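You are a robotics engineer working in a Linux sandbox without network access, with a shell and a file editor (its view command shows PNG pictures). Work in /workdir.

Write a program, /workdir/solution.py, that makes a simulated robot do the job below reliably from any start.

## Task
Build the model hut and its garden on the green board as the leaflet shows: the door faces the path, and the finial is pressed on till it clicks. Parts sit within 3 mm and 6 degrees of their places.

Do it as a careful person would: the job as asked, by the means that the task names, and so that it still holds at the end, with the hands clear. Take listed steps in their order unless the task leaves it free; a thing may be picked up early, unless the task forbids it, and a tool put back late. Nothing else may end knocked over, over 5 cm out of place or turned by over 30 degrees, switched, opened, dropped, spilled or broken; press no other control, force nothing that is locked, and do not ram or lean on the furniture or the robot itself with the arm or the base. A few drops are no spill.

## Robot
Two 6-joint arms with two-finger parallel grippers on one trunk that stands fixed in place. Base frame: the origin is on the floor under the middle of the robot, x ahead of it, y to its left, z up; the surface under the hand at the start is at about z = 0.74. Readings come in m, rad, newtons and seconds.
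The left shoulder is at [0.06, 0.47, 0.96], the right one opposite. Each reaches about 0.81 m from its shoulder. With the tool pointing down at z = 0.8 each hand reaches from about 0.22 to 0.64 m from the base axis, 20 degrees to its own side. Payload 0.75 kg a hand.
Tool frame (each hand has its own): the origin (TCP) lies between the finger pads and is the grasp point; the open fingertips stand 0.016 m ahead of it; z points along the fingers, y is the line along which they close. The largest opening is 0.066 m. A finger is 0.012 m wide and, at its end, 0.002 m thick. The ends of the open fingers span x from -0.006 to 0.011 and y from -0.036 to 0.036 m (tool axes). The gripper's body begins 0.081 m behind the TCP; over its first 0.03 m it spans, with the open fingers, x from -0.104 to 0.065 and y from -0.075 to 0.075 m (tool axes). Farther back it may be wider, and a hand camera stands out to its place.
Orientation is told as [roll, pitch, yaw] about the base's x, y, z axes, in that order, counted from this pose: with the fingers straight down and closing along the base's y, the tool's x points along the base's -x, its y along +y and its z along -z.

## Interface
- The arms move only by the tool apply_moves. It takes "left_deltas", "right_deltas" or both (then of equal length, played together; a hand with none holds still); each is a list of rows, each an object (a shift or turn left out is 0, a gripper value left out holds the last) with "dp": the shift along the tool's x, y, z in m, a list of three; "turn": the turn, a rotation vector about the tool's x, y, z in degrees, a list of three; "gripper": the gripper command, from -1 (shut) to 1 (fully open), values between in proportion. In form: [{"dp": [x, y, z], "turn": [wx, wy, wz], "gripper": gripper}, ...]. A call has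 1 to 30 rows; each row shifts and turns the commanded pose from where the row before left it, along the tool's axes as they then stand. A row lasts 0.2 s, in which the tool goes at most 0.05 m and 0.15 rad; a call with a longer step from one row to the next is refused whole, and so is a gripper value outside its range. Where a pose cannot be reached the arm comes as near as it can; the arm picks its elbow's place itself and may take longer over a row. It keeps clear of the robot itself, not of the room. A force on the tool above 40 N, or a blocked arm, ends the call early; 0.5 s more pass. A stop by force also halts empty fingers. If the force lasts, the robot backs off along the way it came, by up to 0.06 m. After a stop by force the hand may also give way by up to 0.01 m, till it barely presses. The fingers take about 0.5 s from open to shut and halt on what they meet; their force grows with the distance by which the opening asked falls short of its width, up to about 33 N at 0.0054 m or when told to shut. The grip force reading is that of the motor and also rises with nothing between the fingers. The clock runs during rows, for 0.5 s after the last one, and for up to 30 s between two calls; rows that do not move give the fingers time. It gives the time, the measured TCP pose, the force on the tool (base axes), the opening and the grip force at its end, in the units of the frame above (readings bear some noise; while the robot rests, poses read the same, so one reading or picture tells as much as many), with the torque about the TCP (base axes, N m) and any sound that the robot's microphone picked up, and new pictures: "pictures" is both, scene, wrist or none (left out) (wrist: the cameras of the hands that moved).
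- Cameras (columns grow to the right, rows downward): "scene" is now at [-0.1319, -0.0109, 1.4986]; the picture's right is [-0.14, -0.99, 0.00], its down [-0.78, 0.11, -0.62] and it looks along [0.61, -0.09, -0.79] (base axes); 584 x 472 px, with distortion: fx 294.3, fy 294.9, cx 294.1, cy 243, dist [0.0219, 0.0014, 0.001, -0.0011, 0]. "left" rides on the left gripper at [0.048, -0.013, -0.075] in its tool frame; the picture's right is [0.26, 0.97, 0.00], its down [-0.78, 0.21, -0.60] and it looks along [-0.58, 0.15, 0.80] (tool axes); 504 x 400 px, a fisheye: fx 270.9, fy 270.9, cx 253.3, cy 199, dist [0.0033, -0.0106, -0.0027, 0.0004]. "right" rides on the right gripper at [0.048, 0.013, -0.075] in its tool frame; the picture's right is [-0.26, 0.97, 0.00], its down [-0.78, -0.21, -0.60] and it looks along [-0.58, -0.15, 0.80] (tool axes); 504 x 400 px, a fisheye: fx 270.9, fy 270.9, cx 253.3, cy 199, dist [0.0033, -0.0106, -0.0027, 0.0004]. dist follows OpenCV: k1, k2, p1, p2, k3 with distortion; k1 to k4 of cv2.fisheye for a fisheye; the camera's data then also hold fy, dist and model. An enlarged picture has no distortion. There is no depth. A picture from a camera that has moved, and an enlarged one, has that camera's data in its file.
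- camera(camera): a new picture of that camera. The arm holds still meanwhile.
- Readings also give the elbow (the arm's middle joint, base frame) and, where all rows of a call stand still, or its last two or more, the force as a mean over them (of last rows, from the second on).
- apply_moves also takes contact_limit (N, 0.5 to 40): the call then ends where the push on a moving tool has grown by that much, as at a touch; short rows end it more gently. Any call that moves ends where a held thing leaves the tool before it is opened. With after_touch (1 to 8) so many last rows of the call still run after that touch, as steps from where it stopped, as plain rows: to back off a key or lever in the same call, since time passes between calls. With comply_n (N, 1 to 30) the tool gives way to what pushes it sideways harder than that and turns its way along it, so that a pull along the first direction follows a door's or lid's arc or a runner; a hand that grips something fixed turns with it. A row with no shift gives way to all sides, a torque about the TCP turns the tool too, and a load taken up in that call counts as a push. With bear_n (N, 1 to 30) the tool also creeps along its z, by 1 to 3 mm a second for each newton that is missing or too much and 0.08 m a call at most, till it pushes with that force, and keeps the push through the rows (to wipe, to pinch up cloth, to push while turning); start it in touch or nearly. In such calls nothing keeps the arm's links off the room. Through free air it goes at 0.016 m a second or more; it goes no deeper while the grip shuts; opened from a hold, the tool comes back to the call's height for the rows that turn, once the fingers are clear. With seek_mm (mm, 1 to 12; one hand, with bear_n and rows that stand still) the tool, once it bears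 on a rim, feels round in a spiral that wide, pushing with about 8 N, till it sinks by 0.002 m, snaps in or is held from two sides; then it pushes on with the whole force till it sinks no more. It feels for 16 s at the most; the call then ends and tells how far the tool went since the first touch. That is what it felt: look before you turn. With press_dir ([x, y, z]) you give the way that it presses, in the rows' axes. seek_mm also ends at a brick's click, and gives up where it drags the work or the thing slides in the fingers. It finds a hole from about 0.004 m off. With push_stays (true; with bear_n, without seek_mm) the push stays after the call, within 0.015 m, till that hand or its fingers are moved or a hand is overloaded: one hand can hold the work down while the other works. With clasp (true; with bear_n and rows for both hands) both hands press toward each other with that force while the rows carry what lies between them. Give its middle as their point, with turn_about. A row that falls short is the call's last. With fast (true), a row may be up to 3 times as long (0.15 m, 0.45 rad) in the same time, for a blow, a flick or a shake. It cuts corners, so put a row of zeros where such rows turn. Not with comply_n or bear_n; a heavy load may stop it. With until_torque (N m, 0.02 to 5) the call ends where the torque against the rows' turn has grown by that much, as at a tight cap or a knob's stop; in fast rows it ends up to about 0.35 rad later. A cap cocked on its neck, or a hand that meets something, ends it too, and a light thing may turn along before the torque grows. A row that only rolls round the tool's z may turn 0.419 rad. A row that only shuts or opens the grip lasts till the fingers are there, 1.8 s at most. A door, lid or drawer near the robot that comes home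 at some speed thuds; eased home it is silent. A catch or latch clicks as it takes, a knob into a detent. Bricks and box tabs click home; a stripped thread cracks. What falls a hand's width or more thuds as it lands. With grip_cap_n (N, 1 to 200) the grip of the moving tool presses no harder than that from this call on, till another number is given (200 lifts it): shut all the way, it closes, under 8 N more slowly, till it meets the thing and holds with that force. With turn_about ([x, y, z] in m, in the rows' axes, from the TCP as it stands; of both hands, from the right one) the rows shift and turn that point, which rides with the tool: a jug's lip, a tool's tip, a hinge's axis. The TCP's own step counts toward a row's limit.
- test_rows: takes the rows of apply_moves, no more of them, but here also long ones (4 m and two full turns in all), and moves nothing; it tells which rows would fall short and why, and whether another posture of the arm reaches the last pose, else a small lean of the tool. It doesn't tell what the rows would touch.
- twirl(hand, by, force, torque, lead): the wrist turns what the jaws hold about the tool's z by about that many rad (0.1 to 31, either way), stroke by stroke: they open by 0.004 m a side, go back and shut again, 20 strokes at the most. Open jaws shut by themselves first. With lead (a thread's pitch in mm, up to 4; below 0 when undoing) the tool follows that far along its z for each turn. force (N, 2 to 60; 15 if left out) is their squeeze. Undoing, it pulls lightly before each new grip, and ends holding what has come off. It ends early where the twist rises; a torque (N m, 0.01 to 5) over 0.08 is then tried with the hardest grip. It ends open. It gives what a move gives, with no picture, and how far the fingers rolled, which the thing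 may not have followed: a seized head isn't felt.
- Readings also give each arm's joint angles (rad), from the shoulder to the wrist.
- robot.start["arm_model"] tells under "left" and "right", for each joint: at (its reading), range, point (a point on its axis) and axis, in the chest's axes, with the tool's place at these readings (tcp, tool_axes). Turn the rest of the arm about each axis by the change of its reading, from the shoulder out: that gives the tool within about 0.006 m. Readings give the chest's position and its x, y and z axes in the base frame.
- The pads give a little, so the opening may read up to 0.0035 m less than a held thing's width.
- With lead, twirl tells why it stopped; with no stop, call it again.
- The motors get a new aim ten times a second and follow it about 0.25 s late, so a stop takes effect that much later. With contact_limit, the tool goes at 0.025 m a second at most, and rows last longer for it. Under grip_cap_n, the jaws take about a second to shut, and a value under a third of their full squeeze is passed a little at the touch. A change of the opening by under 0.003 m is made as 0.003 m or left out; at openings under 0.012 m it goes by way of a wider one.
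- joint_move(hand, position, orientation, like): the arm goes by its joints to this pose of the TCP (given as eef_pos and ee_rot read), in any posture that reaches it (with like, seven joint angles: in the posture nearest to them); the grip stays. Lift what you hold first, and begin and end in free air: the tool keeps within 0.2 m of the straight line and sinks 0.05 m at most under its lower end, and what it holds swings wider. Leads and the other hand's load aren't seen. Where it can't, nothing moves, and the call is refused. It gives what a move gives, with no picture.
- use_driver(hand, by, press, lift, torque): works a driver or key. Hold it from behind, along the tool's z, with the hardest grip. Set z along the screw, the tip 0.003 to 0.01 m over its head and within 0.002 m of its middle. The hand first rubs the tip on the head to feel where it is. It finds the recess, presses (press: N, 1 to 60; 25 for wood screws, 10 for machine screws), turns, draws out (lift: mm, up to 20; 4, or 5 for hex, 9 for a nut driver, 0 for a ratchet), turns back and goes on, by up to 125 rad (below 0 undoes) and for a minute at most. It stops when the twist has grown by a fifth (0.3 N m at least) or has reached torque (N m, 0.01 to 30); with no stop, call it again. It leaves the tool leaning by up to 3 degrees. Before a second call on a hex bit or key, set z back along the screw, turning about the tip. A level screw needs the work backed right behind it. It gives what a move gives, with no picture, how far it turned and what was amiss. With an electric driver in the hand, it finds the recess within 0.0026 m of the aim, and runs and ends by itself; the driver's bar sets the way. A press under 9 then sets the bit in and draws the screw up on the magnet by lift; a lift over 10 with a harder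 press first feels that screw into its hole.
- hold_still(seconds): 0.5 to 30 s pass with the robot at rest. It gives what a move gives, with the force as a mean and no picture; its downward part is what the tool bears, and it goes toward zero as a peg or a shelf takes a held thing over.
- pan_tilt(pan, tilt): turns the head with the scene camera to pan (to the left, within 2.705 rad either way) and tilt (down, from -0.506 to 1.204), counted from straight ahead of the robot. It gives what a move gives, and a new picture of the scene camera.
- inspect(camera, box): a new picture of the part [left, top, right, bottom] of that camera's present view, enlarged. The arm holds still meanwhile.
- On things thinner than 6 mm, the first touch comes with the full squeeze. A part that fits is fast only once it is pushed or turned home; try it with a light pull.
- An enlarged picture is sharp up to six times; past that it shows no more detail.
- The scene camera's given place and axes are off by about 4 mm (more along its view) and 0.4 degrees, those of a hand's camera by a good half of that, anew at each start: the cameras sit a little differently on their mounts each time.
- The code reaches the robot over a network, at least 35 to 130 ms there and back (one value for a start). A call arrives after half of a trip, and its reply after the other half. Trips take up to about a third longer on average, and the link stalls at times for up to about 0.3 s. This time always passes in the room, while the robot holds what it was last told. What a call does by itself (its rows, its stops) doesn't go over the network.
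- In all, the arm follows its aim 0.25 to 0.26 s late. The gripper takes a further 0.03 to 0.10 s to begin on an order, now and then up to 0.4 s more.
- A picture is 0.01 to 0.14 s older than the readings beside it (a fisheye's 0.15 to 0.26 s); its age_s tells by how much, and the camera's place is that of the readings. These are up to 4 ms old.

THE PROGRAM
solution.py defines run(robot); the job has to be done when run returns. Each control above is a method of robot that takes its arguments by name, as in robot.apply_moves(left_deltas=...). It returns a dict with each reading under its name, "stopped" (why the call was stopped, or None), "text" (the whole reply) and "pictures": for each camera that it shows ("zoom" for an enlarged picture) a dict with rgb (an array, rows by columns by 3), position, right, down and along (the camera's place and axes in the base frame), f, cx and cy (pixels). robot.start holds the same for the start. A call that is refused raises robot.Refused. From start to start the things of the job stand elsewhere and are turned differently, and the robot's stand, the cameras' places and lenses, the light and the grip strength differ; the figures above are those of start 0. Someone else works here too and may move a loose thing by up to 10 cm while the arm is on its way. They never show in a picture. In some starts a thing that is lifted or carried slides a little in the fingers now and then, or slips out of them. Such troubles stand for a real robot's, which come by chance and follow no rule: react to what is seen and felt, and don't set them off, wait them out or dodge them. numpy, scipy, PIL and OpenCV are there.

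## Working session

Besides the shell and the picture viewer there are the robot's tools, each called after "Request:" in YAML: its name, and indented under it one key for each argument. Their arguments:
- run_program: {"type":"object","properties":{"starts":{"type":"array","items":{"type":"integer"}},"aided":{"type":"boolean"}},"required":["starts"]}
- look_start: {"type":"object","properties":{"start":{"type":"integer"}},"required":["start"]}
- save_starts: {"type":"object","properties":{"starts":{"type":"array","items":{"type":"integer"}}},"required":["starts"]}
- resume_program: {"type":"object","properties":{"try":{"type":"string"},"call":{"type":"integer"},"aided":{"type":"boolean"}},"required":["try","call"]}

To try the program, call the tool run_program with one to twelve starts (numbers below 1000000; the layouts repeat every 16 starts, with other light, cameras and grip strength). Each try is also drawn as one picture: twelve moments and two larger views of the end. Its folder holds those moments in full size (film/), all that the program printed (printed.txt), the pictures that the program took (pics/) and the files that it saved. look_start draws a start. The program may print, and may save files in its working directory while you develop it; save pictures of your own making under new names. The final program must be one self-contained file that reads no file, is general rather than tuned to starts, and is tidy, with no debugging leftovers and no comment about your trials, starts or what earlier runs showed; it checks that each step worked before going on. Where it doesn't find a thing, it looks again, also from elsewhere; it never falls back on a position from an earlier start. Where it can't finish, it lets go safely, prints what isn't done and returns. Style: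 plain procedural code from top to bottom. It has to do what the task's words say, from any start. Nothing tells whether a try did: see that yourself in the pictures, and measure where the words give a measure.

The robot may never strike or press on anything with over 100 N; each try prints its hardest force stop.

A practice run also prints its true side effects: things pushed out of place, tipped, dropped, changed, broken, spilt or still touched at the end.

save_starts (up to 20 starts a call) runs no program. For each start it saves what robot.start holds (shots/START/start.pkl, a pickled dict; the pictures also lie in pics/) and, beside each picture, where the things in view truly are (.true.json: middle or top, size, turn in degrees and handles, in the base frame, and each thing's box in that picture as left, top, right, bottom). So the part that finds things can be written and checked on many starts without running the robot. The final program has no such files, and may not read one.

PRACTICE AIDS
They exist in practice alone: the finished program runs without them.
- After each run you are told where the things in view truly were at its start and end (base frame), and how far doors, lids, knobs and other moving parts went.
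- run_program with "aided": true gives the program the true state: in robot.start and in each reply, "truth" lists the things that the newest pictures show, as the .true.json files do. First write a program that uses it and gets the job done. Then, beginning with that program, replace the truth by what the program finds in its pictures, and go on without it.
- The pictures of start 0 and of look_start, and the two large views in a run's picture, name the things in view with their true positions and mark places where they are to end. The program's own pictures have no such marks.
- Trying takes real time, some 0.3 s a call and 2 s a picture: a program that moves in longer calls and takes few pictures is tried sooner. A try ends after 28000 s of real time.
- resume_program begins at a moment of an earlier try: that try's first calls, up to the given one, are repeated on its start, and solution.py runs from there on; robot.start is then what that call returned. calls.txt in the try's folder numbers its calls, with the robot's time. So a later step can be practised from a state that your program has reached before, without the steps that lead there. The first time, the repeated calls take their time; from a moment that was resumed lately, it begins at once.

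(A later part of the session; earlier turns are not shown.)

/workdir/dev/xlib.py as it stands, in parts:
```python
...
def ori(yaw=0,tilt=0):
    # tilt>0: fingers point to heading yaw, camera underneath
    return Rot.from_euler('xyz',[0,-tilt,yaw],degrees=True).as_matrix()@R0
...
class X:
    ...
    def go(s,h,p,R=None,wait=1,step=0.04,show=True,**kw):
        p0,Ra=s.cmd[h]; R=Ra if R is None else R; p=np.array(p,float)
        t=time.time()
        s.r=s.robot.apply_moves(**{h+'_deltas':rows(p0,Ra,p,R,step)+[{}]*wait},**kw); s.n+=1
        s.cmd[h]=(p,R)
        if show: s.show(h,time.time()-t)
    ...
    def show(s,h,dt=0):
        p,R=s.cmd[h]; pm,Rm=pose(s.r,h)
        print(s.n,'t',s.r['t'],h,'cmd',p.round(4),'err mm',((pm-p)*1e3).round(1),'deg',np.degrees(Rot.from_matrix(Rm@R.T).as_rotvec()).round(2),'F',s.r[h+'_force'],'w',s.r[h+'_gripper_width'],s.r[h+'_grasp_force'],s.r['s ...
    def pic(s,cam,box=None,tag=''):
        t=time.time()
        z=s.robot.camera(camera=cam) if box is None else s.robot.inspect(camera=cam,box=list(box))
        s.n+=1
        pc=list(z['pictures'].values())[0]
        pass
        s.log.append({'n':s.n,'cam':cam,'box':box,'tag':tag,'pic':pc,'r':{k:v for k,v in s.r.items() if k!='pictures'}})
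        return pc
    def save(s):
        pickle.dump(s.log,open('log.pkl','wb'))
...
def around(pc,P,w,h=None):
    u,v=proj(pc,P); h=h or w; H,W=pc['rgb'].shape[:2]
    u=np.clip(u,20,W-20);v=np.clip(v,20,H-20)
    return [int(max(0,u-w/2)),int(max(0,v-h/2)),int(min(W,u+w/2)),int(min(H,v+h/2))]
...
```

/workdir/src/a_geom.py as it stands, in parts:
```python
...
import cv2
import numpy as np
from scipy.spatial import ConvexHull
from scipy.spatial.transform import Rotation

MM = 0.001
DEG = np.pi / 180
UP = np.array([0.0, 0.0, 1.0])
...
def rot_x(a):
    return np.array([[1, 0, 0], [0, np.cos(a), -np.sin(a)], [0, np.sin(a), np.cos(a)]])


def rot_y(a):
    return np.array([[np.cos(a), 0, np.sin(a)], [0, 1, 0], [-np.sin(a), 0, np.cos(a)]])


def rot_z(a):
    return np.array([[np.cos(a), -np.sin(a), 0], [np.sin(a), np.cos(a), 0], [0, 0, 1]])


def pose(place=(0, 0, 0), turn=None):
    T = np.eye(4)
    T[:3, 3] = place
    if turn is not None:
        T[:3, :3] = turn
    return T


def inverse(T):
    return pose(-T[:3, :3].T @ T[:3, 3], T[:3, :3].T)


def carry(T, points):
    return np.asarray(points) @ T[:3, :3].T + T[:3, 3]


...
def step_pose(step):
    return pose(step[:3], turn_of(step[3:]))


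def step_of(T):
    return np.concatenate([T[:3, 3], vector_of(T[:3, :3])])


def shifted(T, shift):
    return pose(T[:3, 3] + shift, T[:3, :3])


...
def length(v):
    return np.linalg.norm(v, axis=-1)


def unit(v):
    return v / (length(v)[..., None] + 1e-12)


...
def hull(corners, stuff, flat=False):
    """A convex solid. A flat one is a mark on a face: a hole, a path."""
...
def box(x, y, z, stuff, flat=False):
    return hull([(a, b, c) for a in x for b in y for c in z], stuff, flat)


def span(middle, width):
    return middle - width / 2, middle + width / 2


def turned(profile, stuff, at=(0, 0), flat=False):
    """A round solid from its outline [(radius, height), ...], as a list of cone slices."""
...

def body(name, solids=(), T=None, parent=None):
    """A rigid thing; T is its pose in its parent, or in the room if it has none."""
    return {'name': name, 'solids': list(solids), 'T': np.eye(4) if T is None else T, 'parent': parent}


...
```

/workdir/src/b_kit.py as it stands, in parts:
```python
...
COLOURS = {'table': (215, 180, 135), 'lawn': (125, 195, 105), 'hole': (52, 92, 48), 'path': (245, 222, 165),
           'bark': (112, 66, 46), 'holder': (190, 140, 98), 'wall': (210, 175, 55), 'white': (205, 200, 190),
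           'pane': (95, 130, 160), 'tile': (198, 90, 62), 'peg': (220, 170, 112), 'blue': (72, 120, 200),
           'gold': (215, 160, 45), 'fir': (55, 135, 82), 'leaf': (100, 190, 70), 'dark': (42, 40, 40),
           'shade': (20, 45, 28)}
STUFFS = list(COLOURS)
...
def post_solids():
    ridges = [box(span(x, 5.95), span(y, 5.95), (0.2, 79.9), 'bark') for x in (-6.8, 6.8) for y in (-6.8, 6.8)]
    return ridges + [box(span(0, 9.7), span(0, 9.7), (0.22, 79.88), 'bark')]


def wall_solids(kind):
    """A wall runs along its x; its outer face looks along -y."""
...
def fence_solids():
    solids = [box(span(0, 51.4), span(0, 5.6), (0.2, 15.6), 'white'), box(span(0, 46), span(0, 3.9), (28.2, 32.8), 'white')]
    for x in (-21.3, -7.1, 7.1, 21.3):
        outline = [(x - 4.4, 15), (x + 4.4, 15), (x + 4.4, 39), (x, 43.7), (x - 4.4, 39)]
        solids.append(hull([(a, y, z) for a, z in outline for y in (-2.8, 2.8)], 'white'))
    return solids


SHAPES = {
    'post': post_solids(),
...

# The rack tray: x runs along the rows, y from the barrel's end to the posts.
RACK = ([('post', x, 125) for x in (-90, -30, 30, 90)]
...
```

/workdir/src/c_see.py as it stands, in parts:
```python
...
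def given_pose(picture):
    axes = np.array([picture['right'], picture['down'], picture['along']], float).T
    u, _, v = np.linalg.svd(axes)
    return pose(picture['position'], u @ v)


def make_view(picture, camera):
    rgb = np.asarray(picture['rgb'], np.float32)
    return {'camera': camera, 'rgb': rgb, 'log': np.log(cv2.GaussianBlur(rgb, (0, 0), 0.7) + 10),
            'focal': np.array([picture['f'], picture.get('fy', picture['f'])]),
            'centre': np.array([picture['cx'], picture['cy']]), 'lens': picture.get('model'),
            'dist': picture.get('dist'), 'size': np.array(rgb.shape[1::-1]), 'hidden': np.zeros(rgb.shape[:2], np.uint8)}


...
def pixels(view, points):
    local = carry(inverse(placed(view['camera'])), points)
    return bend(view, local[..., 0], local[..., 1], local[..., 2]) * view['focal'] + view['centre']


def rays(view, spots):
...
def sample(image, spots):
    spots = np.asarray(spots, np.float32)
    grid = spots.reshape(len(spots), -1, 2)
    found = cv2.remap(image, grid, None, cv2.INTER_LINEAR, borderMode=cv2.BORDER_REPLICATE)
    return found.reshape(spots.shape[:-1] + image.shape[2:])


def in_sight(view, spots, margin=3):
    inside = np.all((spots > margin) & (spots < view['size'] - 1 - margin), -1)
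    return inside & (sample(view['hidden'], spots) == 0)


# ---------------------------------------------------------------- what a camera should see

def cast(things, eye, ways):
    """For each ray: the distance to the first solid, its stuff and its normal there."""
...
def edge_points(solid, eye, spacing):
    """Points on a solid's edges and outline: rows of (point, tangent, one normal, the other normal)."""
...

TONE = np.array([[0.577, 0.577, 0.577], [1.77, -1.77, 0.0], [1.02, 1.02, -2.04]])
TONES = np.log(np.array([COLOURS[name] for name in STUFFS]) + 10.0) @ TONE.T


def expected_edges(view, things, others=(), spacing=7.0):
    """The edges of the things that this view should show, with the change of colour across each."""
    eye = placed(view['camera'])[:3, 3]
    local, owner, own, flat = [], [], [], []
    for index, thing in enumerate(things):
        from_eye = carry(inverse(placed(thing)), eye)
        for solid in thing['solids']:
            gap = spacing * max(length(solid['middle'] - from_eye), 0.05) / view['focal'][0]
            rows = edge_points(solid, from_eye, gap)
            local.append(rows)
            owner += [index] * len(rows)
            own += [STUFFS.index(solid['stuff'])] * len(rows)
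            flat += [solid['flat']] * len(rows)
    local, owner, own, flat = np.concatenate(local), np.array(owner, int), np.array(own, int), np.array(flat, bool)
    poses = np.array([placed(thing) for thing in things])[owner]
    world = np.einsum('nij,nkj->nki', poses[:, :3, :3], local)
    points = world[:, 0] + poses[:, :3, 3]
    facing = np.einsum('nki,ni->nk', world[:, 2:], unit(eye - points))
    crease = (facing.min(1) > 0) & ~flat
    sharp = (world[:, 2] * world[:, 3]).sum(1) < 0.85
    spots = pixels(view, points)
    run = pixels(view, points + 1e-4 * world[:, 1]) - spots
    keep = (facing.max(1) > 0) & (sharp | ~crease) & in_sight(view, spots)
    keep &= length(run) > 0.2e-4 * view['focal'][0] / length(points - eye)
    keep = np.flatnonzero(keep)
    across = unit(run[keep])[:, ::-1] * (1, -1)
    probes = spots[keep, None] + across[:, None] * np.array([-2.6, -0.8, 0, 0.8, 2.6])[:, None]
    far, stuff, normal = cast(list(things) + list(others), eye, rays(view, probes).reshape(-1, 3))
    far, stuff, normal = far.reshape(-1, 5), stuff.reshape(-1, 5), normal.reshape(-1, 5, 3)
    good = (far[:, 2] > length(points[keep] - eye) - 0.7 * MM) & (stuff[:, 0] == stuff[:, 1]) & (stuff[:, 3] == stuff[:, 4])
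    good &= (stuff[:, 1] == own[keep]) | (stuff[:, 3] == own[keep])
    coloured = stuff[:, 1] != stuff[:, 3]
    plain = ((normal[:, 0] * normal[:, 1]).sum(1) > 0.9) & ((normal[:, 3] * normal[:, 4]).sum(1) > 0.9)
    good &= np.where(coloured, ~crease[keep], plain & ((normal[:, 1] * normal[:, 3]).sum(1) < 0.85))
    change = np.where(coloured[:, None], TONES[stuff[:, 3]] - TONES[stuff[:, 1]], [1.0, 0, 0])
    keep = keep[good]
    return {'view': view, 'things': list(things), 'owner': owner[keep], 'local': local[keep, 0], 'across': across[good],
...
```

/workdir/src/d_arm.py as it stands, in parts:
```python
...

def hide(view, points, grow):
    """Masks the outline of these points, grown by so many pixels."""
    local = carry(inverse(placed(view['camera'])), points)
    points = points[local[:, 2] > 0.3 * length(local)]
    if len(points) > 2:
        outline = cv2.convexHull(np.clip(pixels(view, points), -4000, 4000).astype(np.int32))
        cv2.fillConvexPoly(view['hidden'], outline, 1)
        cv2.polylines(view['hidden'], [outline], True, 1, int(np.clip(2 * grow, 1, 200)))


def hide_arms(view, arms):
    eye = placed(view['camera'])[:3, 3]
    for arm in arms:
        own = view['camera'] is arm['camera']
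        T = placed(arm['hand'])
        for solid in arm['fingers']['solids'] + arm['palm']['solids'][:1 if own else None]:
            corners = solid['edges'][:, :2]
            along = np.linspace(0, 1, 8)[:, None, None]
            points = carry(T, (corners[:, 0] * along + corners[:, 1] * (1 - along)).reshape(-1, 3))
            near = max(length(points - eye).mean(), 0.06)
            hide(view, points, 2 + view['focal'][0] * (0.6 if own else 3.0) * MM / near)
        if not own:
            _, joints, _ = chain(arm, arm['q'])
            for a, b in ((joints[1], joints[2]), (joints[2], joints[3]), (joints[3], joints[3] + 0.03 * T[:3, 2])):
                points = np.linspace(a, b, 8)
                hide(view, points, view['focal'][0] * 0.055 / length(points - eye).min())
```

```bash
cd /workdir; rm src/c_see.py src/d_arm.py; python3 - <<'EOF'
s=open('src/a_geom.py').read()
s=s.replace("import numpy as np\n","import numpy as np\nfrom scipy.linalg import block_diag\n")
s=s.replace('''def shifted(T, shift):''','''def adjoint(T):
    """Turns a small step along a pose's own axes into the shift and turn that it gives the room's origin."""
    R = T[:3, :3]
    return np.block([[R, np.cross(T[:3, 3], R.T).T], [np.zeros((3, 3)), R]])


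def shifted(T, shift):''')
i=s.index('def body(')
s=s[:i]+'''def skin_of(solids):
    """Points along the edges of the solids, for collision tests."""
    points = [np.zeros((0, 3))]
    for solid in solids:
        for a, b, _, _ in solid.get('edges', []):
            points.append(np.linspace(a, b, 2 + int(length(b - a) / (6 * MM))))
        if 'cone' in solid:
            x, y, r0, z0, r1, z1 = solid['cone']
            for r, z in np.linspace((r0, z0), (r1, z1), 2 + int((z1 - z0) / (12 * MM))):
                a = np.linspace(0, 2 * np.pi, 8 + int(r / MM), endpoint=False)
                points.append(np.column_stack([x + r * np.cos(a), y + r * np.sin(a), z + 0 * a]))
    return np.unique(np.concatenate(points).round(4), axis=0)


def shape(solids, bulk=None):
    """What a thing looks like (solids) and the room that it takes (bulk)."""
    bulk = [solid for solid in solids if not solid['flat']] if bulk is None else bulk
    skin = skin_of(bulk)
    middle = (skin.min(0) + skin.max(0)) / 2
    return {'solids': solids, 'bulk': bulk, 'skin': skin, 'middle': middle, 'reach': length(skin - middle).max()}


def distance_to(solids, points):
    """The signed distance of the nearest of the points from the solids; it errs on the small side."""
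    nearest = 9.0
    for solid in solids:
        if 'planes' in solid:
            away = (points @ solid['planes'][:, :3].T + solid['planes'][:, 3]).max(-1)
        else:
            x, y, r0, z0, _, z1 = solid['cone']
            side = (length(points[..., :2] - (x, y)) - r0) * solid['side'][0] + (points[..., 2] - z0) * solid['side'][1]
            away = np.maximum(side, np.maximum(z0 - points[..., 2], points[..., 2] - z1))
        nearest = min(nearest, away.min(initial=9.0))
    return nearest


def gap_between(one, other, T, enough):
    """The gap between two shapes, the first at pose T in the other's frame, as far as it is under enough."""
    if length(carry(T, one['middle']) - other['middle']) > one['reach'] + other['reach'] + enough:
        return enough
    for a, b, step in ((one, other, T), (other, one, inverse(T))):
        points = carry(step, a['skin'])
        points = points[length(points - b['middle']) < b['reach'] + enough]
        if len(points):
            enough = min(enough, distance_to(b['bulk'], points))
    return enough


def body(name, form=None, T=None, parent=None):
    """A rigid thing; T is its pose in its parent, or in the room if it has none."""
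    return {'name': name, **(form or {}), 'T': np.eye(4) if T is None else T, 'parent': parent}


def placed(thing):
    return thing['T'] if thing['parent'] is None else placed(thing['parent']) @ thing['T']


def middle_of(thing):
    return carry(placed(thing), thing['middle'])


def rides_on(thing, other):
    return thing is other or (thing['parent'] is not None and rides_on(thing['parent'], other))


def without(things, *left_out):
    return [thing for thing in things if not any(thing is other for other in left_out)]
'''
open('src/a_geom.py','w').write(s)

s=open('src/b_kit.py').read()
i=s.index("COLOURS");j=s.index('STUFFS')
s=s[:i]+'''COLOURS = {'table': (215, 180, 135), 'lawn': (145, 205, 115), 'hole': (73, 113, 57), 'path': (255, 240, 180),
           'bark': (150, 105, 75), 'holder': (195, 150, 104), 'wall': (255, 215, 88), 'white': (245, 235, 215),
           'pane': (115, 155, 200), 'tile': (215, 115, 78), 'peg': (230, 185, 130), 'blue': (90, 130, 190),
           'gold': (235, 185, 75), 'fir': (85, 145, 88), 'leaf': (133, 212, 99), 'dark': (50, 48, 48),
           'shade': (15, 42, 20)}
'''+s[j:]
i=s.index("SHAPES = ");j=s.index("# The rack tray")
s=s[:i]+'''def block(width, depth, height):
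    return [box(span(0, width), span(0, depth), (0, height), 'dark')]


SHAPES = {
    'post': shape(post_solids(), block(20, 20, 80)),
    'door wall': shape(wall_solids('door'), block(64, 6, 70)),
    'window wall': shape(wall_solids('window'), block(64, 6, 70)),
    'plain wall': shape(wall_solids('plain'), block(64, 6, 70)),
    'fence': shape(fence_solids(), block(52, 6, 44)),
    'barrel': shape(turned([(12, 0), (13, 1), (13, 40.6), (11.8, 41.8)], 'blue')),
    'finial': shape(turned([(12, 0), (12, 11), (11, 15), (7, 20), (3, 25), (0.7, 30)], 'gold')),
    'large roof': shape(turned([(70.3, 8.5), (63.7, 27.5)], 'tile') + turned([(14, 27.5), (14, 40.2), (12.3, 41.8)], 'peg')),
    'medium roof': shape(turned([(64.2, 0), (49.3, 19.7)], 'tile') + turned([(14, 19.7), (14, 32.2), (12.3, 33.8)], 'peg')),
    'small roof': shape(turned([(50.2, 0), (37.4, 12), (23, 20.5), (7, 26)], 'tile')
                        + turned([(7, 26), (7, 36.2), (5.4, 37.8)], 'peg')),
    'trunk': shape(turned([(7, 0), (8, 1), (8, 54.8)], 'bark') + turned([(4, 54.8), (4, 93.7), (3, 94.7)], 'peg')),
    'wide crown': shape(turned([(24, 0), (28, 8), (28, 15.5), (21, 23.7)], 'fir')
                        + turned([(4.4, 23.7), (4.4, 23.75)], 'shade', flat=True)),
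    'small crown': shape(turned([(15.7, 0), (19.4, 5), (20, 12), (16.5, 20), (10.3, 26), (2, 29)], 'leaf')),
}

'''+s[j:]
open('src/b_kit.py','w').write(s)
EOF
cat > src/c_arm.py <<'EOF'


# ---------------------------------------------------------------- the arms

SIDES = ('left', 'right')
UPPER_ARM, ELBOW_SKEW, FOREARM, WRIST = np.hypot(0.05955, 0.3), np.arctan2(0.05955, 0.3), 0.3, 0.1998
TOOL_AXES = np.array([[0.0, 0, 1], [0, 1, 0], [-1, 0, 0]])
FINGERS_DOWN = np.diag([-1.0, 1, -1])
FINGERTIP = 16.5
FULL_OPENING = 66.0
JOINTS_LOW = np.array([-2.2, -1.2, -1.06, -2.6, 0.25, -2.92])
JOINTS_HIGH = np.array([2.2, 1.15, 1.3, 2.6, 2.1, 2.92])


def chain(arm, q):
    """The tool's pose at these joint angles, and a point and the axis of each joint."""
    waist = rot_z(q[0])
    fore = waist @ rot_y(q[1] + q[2])
    elbow = arm['shoulder'] + (waist @ rot_y(q[1] + ELBOW_SKEW))[:, 2] * UPPER_ARM
    wrist = elbow + fore[:, 0] * FOREARM
    rolled = fore @ rot_x(q[3])
    R = rolled @ rot_y(q[4]) @ rot_x(q[5]) @ TOOL_AXES
    points = np.array([arm['shoulder'], arm['shoulder'], elbow, wrist, wrist, wrist])
    axes = np.array([UP, waist[:, 1], waist[:, 1], fore[:, 0], rolled[:, 1], R[:, 2]])
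    return pose(wrist + R[:, 2] * WRIST, R), points, axes


def tool_at(arm, q):
    return chain(arm, q)[0]


def joints_for(arm, T):
    """Joint angles for a tool pose, elbow up; a pose out of reach gives the stretched arm."""
    w = T[:3, 3] - T[:3, 2] * WRIST - arm['shoulder']
    out, far = np.hypot(w[0], w[1]), length(w)
    upper = np.arctan2(out, w[2]) - np.arccos(min(1.0, (UPPER_ARM ** 2 + far ** 2 - FOREARM ** 2) / (2 * UPPER_ARM * far)))
    fore = np.arctan2(UPPER_ARM * np.cos(upper) - w[2], out - UPPER_ARM * np.sin(upper))
    waist = np.arctan2(w[1], w[0])
    M = (rot_z(waist) @ rot_y(fore)).T @ T[:3, :3] @ TOOL_AXES.T
    return np.array([waist, upper - ELBOW_SKEW, fore - upper + ELBOW_SKEW, np.arctan2(M[1, 0], -M[2, 0]),
                     np.arccos(np.clip(M[0, 0], -1, 1)), np.arctan2(M[0, 1], M[0, 2])])


def leeway(arm, T):
    """How far the nearest joint is from its limit at a true tool pose; below 0 the pose is out of reach."""
    q = joints_for(arm, T) - arm['offsets']
    return min((q - JOINTS_LOW).min(), (JOINTS_HIGH - q).min())


def jacobian(arm, q, point):
    _, points, axes = chain(arm, q)
    return np.vstack([np.cross(axes, point - points).T, axes.T])


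def read_pose(reply, side):
    turn = Rotation.from_euler('xyz', reply[side + '_ee_rot']).as_matrix()
    return pose(reply[side + '_eef_pos'], turn @ FINGERS_DOWN)


def finger_solids(y):
    """One finger, its tip at y from the middle."""
    s = np.sign(y)
    blade = ([(a, y + s * b, FINGERTIP) for a in (-5, 5) for b in (0, 1.5)]
             + [(a, y + s * b, -38) for a in (-24, 16.5) for b in (5.5, 20)])
    return [hull(blade, 'dark'), box((-28, 25), (y + s * 5.5, y + s * 26), (-58, -38), 'dark'),
            box((-21, 18), (y + s * 7, y + s * 25), (-82, -58), 'dark')]


def palm_solids(side):
    y = -15 if side == 'left' else 15
    return [box((-24, 24), (-77, 77), (-110, -80), 'dark'), box((-36, 36), (-35, 35), (-110, -98), 'dark'),
            box((-30, 28), (-28, 28), (-230, -110), 'dark'), box((-107, -30), (-26, 26), (-142, -96), 'dark'),
            box((24, 66), span(y, 24), (-96, -70), 'dark')]


FINGERS = [shape(finger_solids(-1e-6)), shape(finger_solids(1e-6))]


def hand_pieces(arm, opening):
    """The palm and both fingers, each with its pose in the tool's frame."""
    return [(arm['palm'], np.eye(4))] + [(finger, pose((0, s * opening * MM / 2, 0))) for s, finger in zip((-1, 1), FINGERS)]


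# ---------------------------------------------------------------- what is believed, and how surely

def doubt(shift, turn, about=(0, 0, 0)):
    """How far a thing may be off along and about its own axes (mm, degrees), turning about a point of it."""
    spread = np.diag(np.concatenate([np.broadcast_to(shift, 3) * MM, np.broadcast_to(turn, 3) * DEG]))
    spread[:3, 3:] = np.cross(about, np.eye(3)).T @ spread[3:, 3:]
    return spread


def track(world, thing, spread):
    """Gives a thing six places in the covariance of all that is estimated."""
    thing['slot'] = slice(len(world['cover']), len(world['cover']) + 6)
    world['tracked'].append(thing)
    world['cover'] = block_diag(world['cover'], spread @ spread.T)
    return thing


def loosen(world, thing, spread):
    world['cover'][thing['slot'], thing['slot']] += spread @ spread.T


def fade(world, thing, kept):
    world['cover'][thing['slot']] *= kept
    world['cover'][:, thing['slot']] *= kept


def put(world, thing, parent, T, spread):
    """Believes a thing anew to be at pose T in a parent."""
    thing['parent'], thing['T'] = parent, T
    fade(world, thing, 0.0)
    loosen(world, thing, spread)


def sway(world, thing):
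    """How each estimated value moves a thing, as the shift and turn that it gives the room's origin."""
    effect = np.zeros((6, len(world['cover'])))
    while thing is not None:
        if 'offsets' in thing:
            effect[:, thing['slot']] = jacobian(thing, thing['q'] + thing['offsets'], np.zeros(3))
        elif 'slot' in thing:
            effect[:, thing['slot']] = adjoint(placed(thing))
        thing = thing['parent']
    return effect


def attach(world, thing, parent):
    """From now on the thing rides on the parent."""
    T = placed(thing)
    change = np.eye(len(world['cover']))
    change[thing['slot']] = adjoint(inverse(T)) @ (sway(world, thing) - sway(world, parent))
    world['cover'] = change @ world['cover'] @ change.T
    thing['parent'], thing['T'] = parent, T if parent is None else inverse(placed(parent)) @ T


def snapshot(world):
    return [thing['offsets' if 'offsets' in thing else 'T'] for thing in world['tracked']]


def nudge(world, homes, step):
    """Sets all estimates a step away from a snapshot."""
    for thing, home in zip(world['tracked'], homes):
        if 'offsets' in thing:
            thing['offsets'] = home + step[thing['slot']]
            thing['T'] = tool_at(thing, thing['q'] + thing['offsets'])
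        else:
            thing['T'] = home @ step_pose(step[thing['slot']])


def learn(world, rows, misses, noise):
    """Takes in measurements: rows @ step should come to misses, give or take noise."""
    cover = world['cover']
    gain = cover @ rows.T @ np.linalg.inv(rows @ cover @ rows.T + np.diag(np.square(noise)))
    world['cover'] = cover - gain @ rows @ cover
    nudge(world, snapshot(world), gain @ misses)


WOBBLE = doubt(0.35, 0.08)


def note(world, arm, T):
    """Takes in a new reading of a tool's pose. What the joint offsets leave unexplained fades with the way gone."""
    step = step_of(inverse(arm['read']) @ T)
    kept = np.exp(-length(step[:3]) / 0.06 - length(step[3:]) / 0.4)
    arm['hand']['T'] = step_pose(kept * step_of(arm['hand']['T']))
    fade(world, arm['hand'], kept)
    loosen(world, arm['hand'], WOBBLE * np.sqrt(1 - kept ** 2))
    loosen(world, arm, np.eye(6) * 2e-4 * (1 - kept))
    arm['read'], arm['q'] = T, joints_for(arm, T)
    arm['T'] = tool_at(arm, arm['q'] + arm['offsets'])


def make_arm(world, side, start):
    """An arm's readings are off by an offset in each joint; its camera sits a little off its given place."""
    T = read_pose(start, side)
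    arm = body(side, T=T)
    arm.update(shoulder=np.array(start['chest position']) + start['arm_model'][side]['point'][1], read=T, aim=T,
               offsets=np.zeros(6), slack=np.zeros(6), opening=start[side + '_gripper_width'] / MM,
               palm=shape(palm_solids(side)), holds=None)
    arm['q'] = joints_for(arm, T)
    track(world, arm, np.diag([0.016, 0.008, 0.008, 0.04, 0.03, 0.035]))
    arm['hand'] = track(world, body(side + ' hand', parent=arm), WOBBLE)
    mount = inverse(T) @ given_pose(start['pictures'][side])
    arm['camera'] = track(world, body(side, T=mount, parent=arm['hand']), doubt((1.8, 1.8, 2.5), 0.25))
    arm['camera'].update(given=mount, whole=make_view(start['pictures'][side], arm['camera']))
    return arm
EOF
python3 - <<'EOF'
s=open('/workdir/src_old/c_see.py').read()
i=s.index("TONE = ")
s=s[:i]+'''TONE = np.array([[0.577, 0.577, 0.577], [1.77, -1.77, 0.0], [1.02, 1.02, -2.04]])
TONES = np.log(np.array([COLOURS[name] for name in STUFFS]) + 10.0) @ TONE.T
SIDE_TONE = np.array([-0.8, 0.2, 0.35])


def in_frame(view, things):
    """The things that may show in a view."""
    T = inverse(placed(view['camera']))
    wide = np.arccos(rays(view, [0.0, 0.0]) @ T[2, :3])
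    middles = [carry(T, middle_of(thing)) for thing in things]
    return [thing for thing, middle in zip(things, middles)
            if np.arccos(middle[2] / length(middle)) < wide + np.arcsin(min(1.0, thing['reach'] / length(middle))) + 0.05]


def expected_edges(view, things, others=(), spacing=7.0):
    """The edges of the things that this view should show, with the change of colour across each."""
    eye = placed(view['camera'])[:3, 3]
    local, owner, own, flat = [np.zeros((0, 4, 3))], [], [], []
    for index, thing in enumerate(things):
        from_eye = carry(inverse(placed(thing)), eye)
        for solid in thing['solids']:
            gap = spacing * max(length(solid['middle'] - from_eye), 0.05) / view['focal'][0]
            rows = edge_points(solid, from_eye, min(gap, 0.6 * solid['reach']))
            local.append(rows)
            owner += [index] * len(rows)
            own += [STUFFS.index(solid['stuff'])] * len(rows)
            flat += [solid['flat']] * len(rows)
    local, owner, own, flat = np.concatenate(local), np.array(owner, int), np.array(own, int), np.array(flat, bool)
    poses = np.array([placed(thing) for thing in things]).reshape(-1, 4, 4)[owner]
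    turned_rows = np.einsum('nij,nkj->nki', poses[:, :3, :3], local)
    points = turned_rows[:, 0] + poses[:, :3, 3]
    facing = np.einsum('nki,ni->nk', turned_rows[:, 2:], unit(eye - points))
    crease = (facing.min(1) > 0) & ~flat
    sharp = (turned_rows[:, 2] * turned_rows[:, 3]).sum(1) < 0.85
    spots = pixels(view, points)
    run = pixels(view, points + 1e-4 * turned_rows[:, 1]) - spots
    keep = (facing.max(1) > 0) & (sharp | ~crease) & in_sight(view, spots)
    keep = np.flatnonzero(keep & (length(run) > 0.2e-4 * view['focal'][0] / length(points - eye)))
    across = unit(run[keep])[:, ::-1] * (1, -1)
    probes = spots[keep, None] + across[:, None] * np.array([-2.6, -0.8, 0, 0.8, 2.6])[:, None]
    far, stuff, normal = cast(list(things) + list(others), eye, rays(view, probes).reshape(-1, 3))
    far, stuff, normal = far.reshape(-1, 5), stuff.reshape(-1, 5), normal.reshape(-1, 5, 3)
    good = (far[:, 2] > length(points[keep] - eye) - 0.7 * MM) & (stuff[:, 0] == stuff[:, 1]) & (stuff[:, 3] == stuff[:, 4])
    good &= (stuff[:, 1] == own[keep]) | (stuff[:, 3] == own[keep])
    coloured = stuff[:, 1] != stuff[:, 3]
    plain = ((normal[:, 0] * normal[:, 1]).sum(1) > 0.9) & ((normal[:, 3] * normal[:, 4]).sum(1) > 0.9)
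    good &= np.where(coloured, ~crease[keep], plain & ((normal[:, 1] * normal[:, 3]).sum(1) < 0.85))
    tones = TONES[stuff] + SIDE_TONE * (1 - np.maximum(normal[..., 2:], 0))
    change = np.where(coloured[:, None], tones[:, 4] - tones[:, 0], [1.0, 0.1, 0.1])
    keep = keep[good]
    return {'view': view, 'things': list(things), 'owner': owner[keep], 'local': local[keep, 0], 'across': across[good],
            'change': change[good], 'coloured': coloured[good],
            'grain': np.hypot(1.0, 0.45 * MM * view['focal'][0] / length(points[keep] - eye))}


# ---------------------------------------------------------------- fitting the belief to the pictures

def edge_places(edges):
    poses = np.array([placed(thing) for thing in edges['things']]).reshape(-1, 4, 4)[edges['owner']]
    return np.einsum('nij,nj->ni', poses[:, :3, :3], edges['local']) + poses[:, :3, 3]


def edge_motion(world, edges, spread):
    """Where the edge points lie in the picture, and how each column of the spread moves them."""
    view, points = edges['view'], edge_places(edges)
    spots = pixels(view, points)
    slope = np.stack([pixels(view, points + 1e-5 * axis) - spots for axis in np.eye(3)], -1) / 1e-5
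    slope = np.concatenate([slope, np.cross(points[:, None], slope)], -1)
    motion = np.zeros((len(points), 2, spread.shape[1]))
    own = sway(world, view['camera'])
    for index, thing in enumerate(edges['things']):
        mine = edges['owner'] == index
        motion[mine] = slope[mine] @ ((sway(world, thing) - own) @ spread)
    return spots, motion


def likeness(found, change, coloured=True):
    """From 0 to 1: how well the change of colour found across an edge suits the one expected, shade allowed for."""
    change = change + np.clip(found - change, (-0.5, 0, 0), (0.5, 0, 0)) * np.asarray(coloured)[..., None]
    strength = length(found) + 1e-6
    suit = (found * unit(change)).sum(-1) / strength
    suit = np.where(coloured, np.maximum(suit, 0), np.abs(suit))
    due = np.where(coloured, 0.3 * length(change) + 0.07, 0.2)
    return suit ** 3 * (1 - np.exp(-(strength / due) ** 2))


def match(edges, spots, reach):
    """Seeks each edge across its expected place; gives the offsets in pixels and how sure each is."""
    view, across = edges['view'], edges['across']
    reach = np.ceil(reach * np.median(edges['grain']))
    steps = np.arange(-reach - 2, reach + 2.01, 0.5)
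    line = spots[:, None] + across[:, None] * steps[:, None]
    side = across[:, None, ::-1] * (1.5, -1.5)
    logs = (sample(view['log'], line - side) + sample(view['log'], line) + sample(view['log'], line + side)) / 3
    tones, bright = logs @ TONE.T, np.exp(logs)
    like = likeness(tones[:, 6:] - tones[:, :-6], edges['change'][:, None], edges['coloured'][:, None])[:, 1:-1]
    sharp = length(bright[:, 4:-2] - bright[:, 2:-4])
    peak = (sharp[:, 1:-1] >= sharp[:, :-2]) & (sharp[:, 1:-1] > sharp[:, 2:]) & in_sight(view, line[:, 4:-4])
    steep = np.sqrt(sharp[:, 1:-1] / (sharp[:, 1:-1].max(1, keepdims=True) + 1e-6))
    best = (like * peak * steep * np.exp(-0.7 * (steps[4:-4] / reach) ** 2)).argmax(1)
    n = np.arange(len(best))
    a, b, c = sharp[n, best], sharp[n, best + 1], sharp[n, best + 2]
    return steps[4:-4][best] + np.clip(0.25 * (a - c) / (a - 2 * b + c - 1e-9), -0.25, 0.25), (like * peak)[n, best]


def agreement(view, spots, across, change, width):
    """From 0 to 1 for each spot: how well a blurred picture shows the expected change of colour there."""
    width = round(width, 1)
    if width not in view['blurred']:
        view['blurred'][width] = (cv2.GaussianBlur(view['log'], (0, 0), 0.5 * width) @ TONE.T).astype(np.float32)
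    found = sample(view['blurred'][width], spots + across * width) - sample(view['blurred'][width], spots - across * width)
    suit = np.clip((found * change).sum(-1) / (0.8 * length(change) ** 2 + 0.05), 0, 1) * likeness(found, change)
    return np.where(in_sight(view, spots), suit, 0.15)


def search(world, groups, spread, tries=400):
    """Random search, coarse to fine, for the step that lays the colour edges best on the pictures."""
    random = np.random.default_rng(1)
    sets, rows = [], [np.zeros((0, spread.shape[1]))]
    for edges in groups:
        spots, motion = edge_motion(world, edges, spread)
        unsure = length(np.einsum('ni,nij->nj', edges['across'], motion)) > 1.2 * edges['grain']
        pick = random.permutation(np.flatnonzero(edges['coloured'] & unsure))[:200]
        if len(pick) > 5:
            sets.append((edges, pick, spots[pick], motion[pick]))
            rows.append(motion[pick].reshape(2 * len(pick), -1) / np.sqrt(len(pick)))
    _, sizes, ways = np.linalg.svd(np.concatenate(rows), full_matrices=False)
    ways = ways[sizes > 0.6][:9]
    if len(ways) == 0:
        return np.zeros(spread.shape[1])
    middle, scatter = np.zeros(len(ways)), 1.2 * np.eye(len(ways))
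    for level in range(6):
        noise = random.standard_normal((tries * (4 if level == 0 else 1), len(ways)))
        noise[0] = 0
        guesses = middle + noise @ scatter.T
        score = -0.2 * (guesses ** 2).sum(1)
        for edges, pick, spots, motion in sets:
            across, motion = edges['across'][pick], motion @ ways.T
            width = np.clip(0.4 * np.median(length(np.einsum('ni,nij->nj', across, motion @ scatter))), 1.5, 8.0)
            at = spots + (guesses @ motion.reshape(-1, len(ways)).T).reshape(len(guesses), -1, 2)
            score += agreement(edges['view'], at, across, edges['change'][pick], width).sum(1)
        best = guesses[np.argsort(-score)[:tries // 16]]
        middle = 0.5 * (best[0] + best.mean(0))
        scatter = np.linalg.cholesky(np.atleast_2d(np.cov(best.T)) + 0.08 * scatter @ scatter.T)
    return middle @ ways


def all_edges(world, views, things, spacing):
    groups = [expected_edges(view, in_frame(view, things), in_frame(view, without(known(world), *things)), spacing)
              for view in views]
    return [edges for edges in groups if len(edges['owner'])]


def known(world):
    return [thing for thing in world['things'] if thing['found']]


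def fit(world, views, things, needed=(), least=0.5):
    """Moves the estimates till the edges of the things lie on the pictures, and notes for each thing
    how many of its colour edges were in sight and what share was found. Keeps the result only if the needed show."""
    homes = snapshot(world)
    values, ways = np.linalg.eigh(world['cover'])
    spread = ways * np.sqrt(np.maximum(values, 0))
    guess = search(world, all_edges(world, views, things, 11.0), spread)
    for stage, reach in enumerate((4.0, 2.5, 1.7, 1.3)):
        nudge(world, homes, spread @ guess)
        if stage % 2 == 0:
            groups = all_edges(world, views, things, 7.0)
        rows, misses, trust = [np.zeros((0, len(spread)))], [np.zeros(0)], [np.zeros(0)]
        for edges in groups:
            spots, motion = edge_motion(world, edges, spread)
            edges['miss'], edges['like'] = match(edges, spots, reach)
            rows.append(np.einsum('ni,nij->nj', edges['across'] / edges['grain'][:, None], motion))
            misses.append(edges['miss'] / edges['grain'])
            trust.append(edges['like'] * np.where(edges['coloured'], 1.0, 0.4 * (stage > 1)))
        rows, misses, trust = np.concatenate(rows), np.concatenate(misses), np.concatenate(trust)
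        step = np.zeros(len(spread))
        for scale in reach * np.array([0.7, 0.5, 0.35, 0.3]):
            weight = 0.6 * trust / (1 + ((misses - rows @ step) / scale) ** 2) ** 1.5
            normal = rows.T @ (rows * weight[:, None]) + np.eye(len(spread))
            step = np.linalg.solve(normal, rows.T @ (weight * misses) - guess)
        guess = guess + step
    for thing in world['things']:
        hits = [np.zeros(0)] + [((edges['like'] > 0.3) & (np.abs(edges['miss']) < 0.9 * edges['grain']))[
            edges['coloured'] & (edges['owner'] == index)] for edges in groups
            for index, other in enumerate(edges['things']) if other is thing]
        hits = np.concatenate(hits)
        thing['count'], thing['share'] = len(hits), hits.sum() / max(len(hits), 1)
    good = all(thing['count'] >= 8 and thing['share'] >= least for thing in needed)
    nudge(world, homes, spread @ guess * good)
    if good:
        world['cover'] = spread @ np.linalg.solve(normal, spread.T)
    return good
'''
s=s.replace("'hidden': np.zeros(rgb.shape[:2], np.uint8)}","'hidden': np.zeros(rgb.shape[:2], np.uint8),\n            'blurred': {}}")
s=s.replace('''    grid = spots.reshape(len(spots), -1, 2)
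''','''    if spots.size == 0:
        return np.zeros(spots.shape[:-1] + image.shape[2:])
    grid = spots.reshape(len(spots), -1, 2)
''')
s=s.replace('''# ---------------------------------------------------------------- what a camera should see
''','''def hide(view, points, grow):
    """Masks the outline of these points, grown by so many pixels."""
    local = carry(inverse(placed(view['camera'])), points)
    points = points[local[:, 2] > 0.3 * length(local)]
    if len(points) > 2:
        outline = cv2.convexHull(np.clip(pixels(view, points), -4000, 4000).astype(np.int32))
        cv2.fillConvexPoly(view['hidden'], outline, 1)
        cv2.polylines(view['hidden'], [outline], True, 1, int(np.clip(2 * grow, 1, 200)))


def hide_arms(world, view):
    eye = placed(view['camera'])[:3, 3]
    along = np.linspace(0, 1, 8)[:, None, None]
    for arm in world['arms']:
        own = rides_on(view['camera'], arm)
        T = placed(arm['hand'])
        unsure = np.sqrt(world['cover'][arm['slot'], arm['slot']].trace()) * 0.1 + 1.5 * MM
        for piece, at in hand_pieces(arm, arm['opening']):
            for solid in piece['solids'][:1 if own and piece is arm['palm'] else None]:
                ends = solid['edges'][:, :2]
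                points = carry(T @ at, (ends[:, 0] * along + ends[:, 1] * (1 - along)).reshape(-1, 3))
                near = max(length(points - eye).mean(), 0.06)
                hide(view, points, 2 + view['focal'][0] * (0.8 * MM if own else unsure) / near)
        if not own:
            _, joints, _ = chain(arm, arm['q'] + arm['offsets'])
            for a, b in ((joints[1], joints[2]), (joints[2], joints[3]), (joints[3], joints[3] + 0.03 * T[:3, 2])):
                points = np.linspace(a, b, 8)
                hide(view, points, view['focal'][0] * 0.055 / length(points - eye).min())
    if view['lens'] == 'fisheye':
        view['hidden'] |= cv2.dilate((view['rgb'].max(2) < 4).astype(np.uint8), np.ones((9, 9)))


def take(world, camera, point=None, radius=None):
    """A new picture of a camera; with a point, an enlarged one of what lies within a radius of it."""
    if point is None:
        picture = world['robot'].camera(camera=camera['name'])['pictures'][camera['name']]
    else:
        whole = camera['whole']
        half = radius * whole['focal'][0] / length(point - placed(camera)[:3, 3])
        half = np.clip(half, whole['size'][0] / 13, whole['size'][1] / 2 - 2)
        spot = np.clip(pixels(whole, point), half, whole['size'] - 1 - half)
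        frame = [int(round(edge)) for edge in (*(spot - half), *(spot + half))]
        picture = world['robot'].inspect(camera=camera['name'], box=frame)['pictures']['zoom']
    given = camera['given']
    if camera['parent'] is not None:
        arm = camera['parent']['parent']
        note(world, arm, shifted(arm['read'], picture['position'] - (arm['read'] @ given)[:3, 3]))
        given = arm['read'] @ given
    view = make_view(picture, body('lens', T=inverse(given) @ given_pose(picture), parent=camera))
    hide_arms(world, view)
    return view


# ---------------------------------------------------------------- what a camera should see
''')
open('/workdir/src/d_see.py','w').write(s)
EOF
cat > dev/e6.py <<'EOF'
def run(robot):
    x=X(robot)
    park={'left':[0.3,0.55,1.08],'right':[0.3,-0.55,1.08]}
    for h in park: x.go(h,park[h],ori(),show=0)
    r=robot.pan_tilt(pan=0.0,tilt=0.9)
    pc=r['pictures']['scene']
    x.log.append({'n':0,'pic':pc,'r':{k:v for k,v in r.items() if k!='pictures'},'start':robot.start})
    for P in ([0.45,0.33,0.76],[0.5,0,0.76],[0.45,-0.33,0.76]):
        x.pic('scene',around(pc,P,pc['f']*0.62,pc['f']*0.5))
    x.save()
EOF
cat dev/xlib.py dev/e6.py > solution.py
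```

```text
(no output)
```

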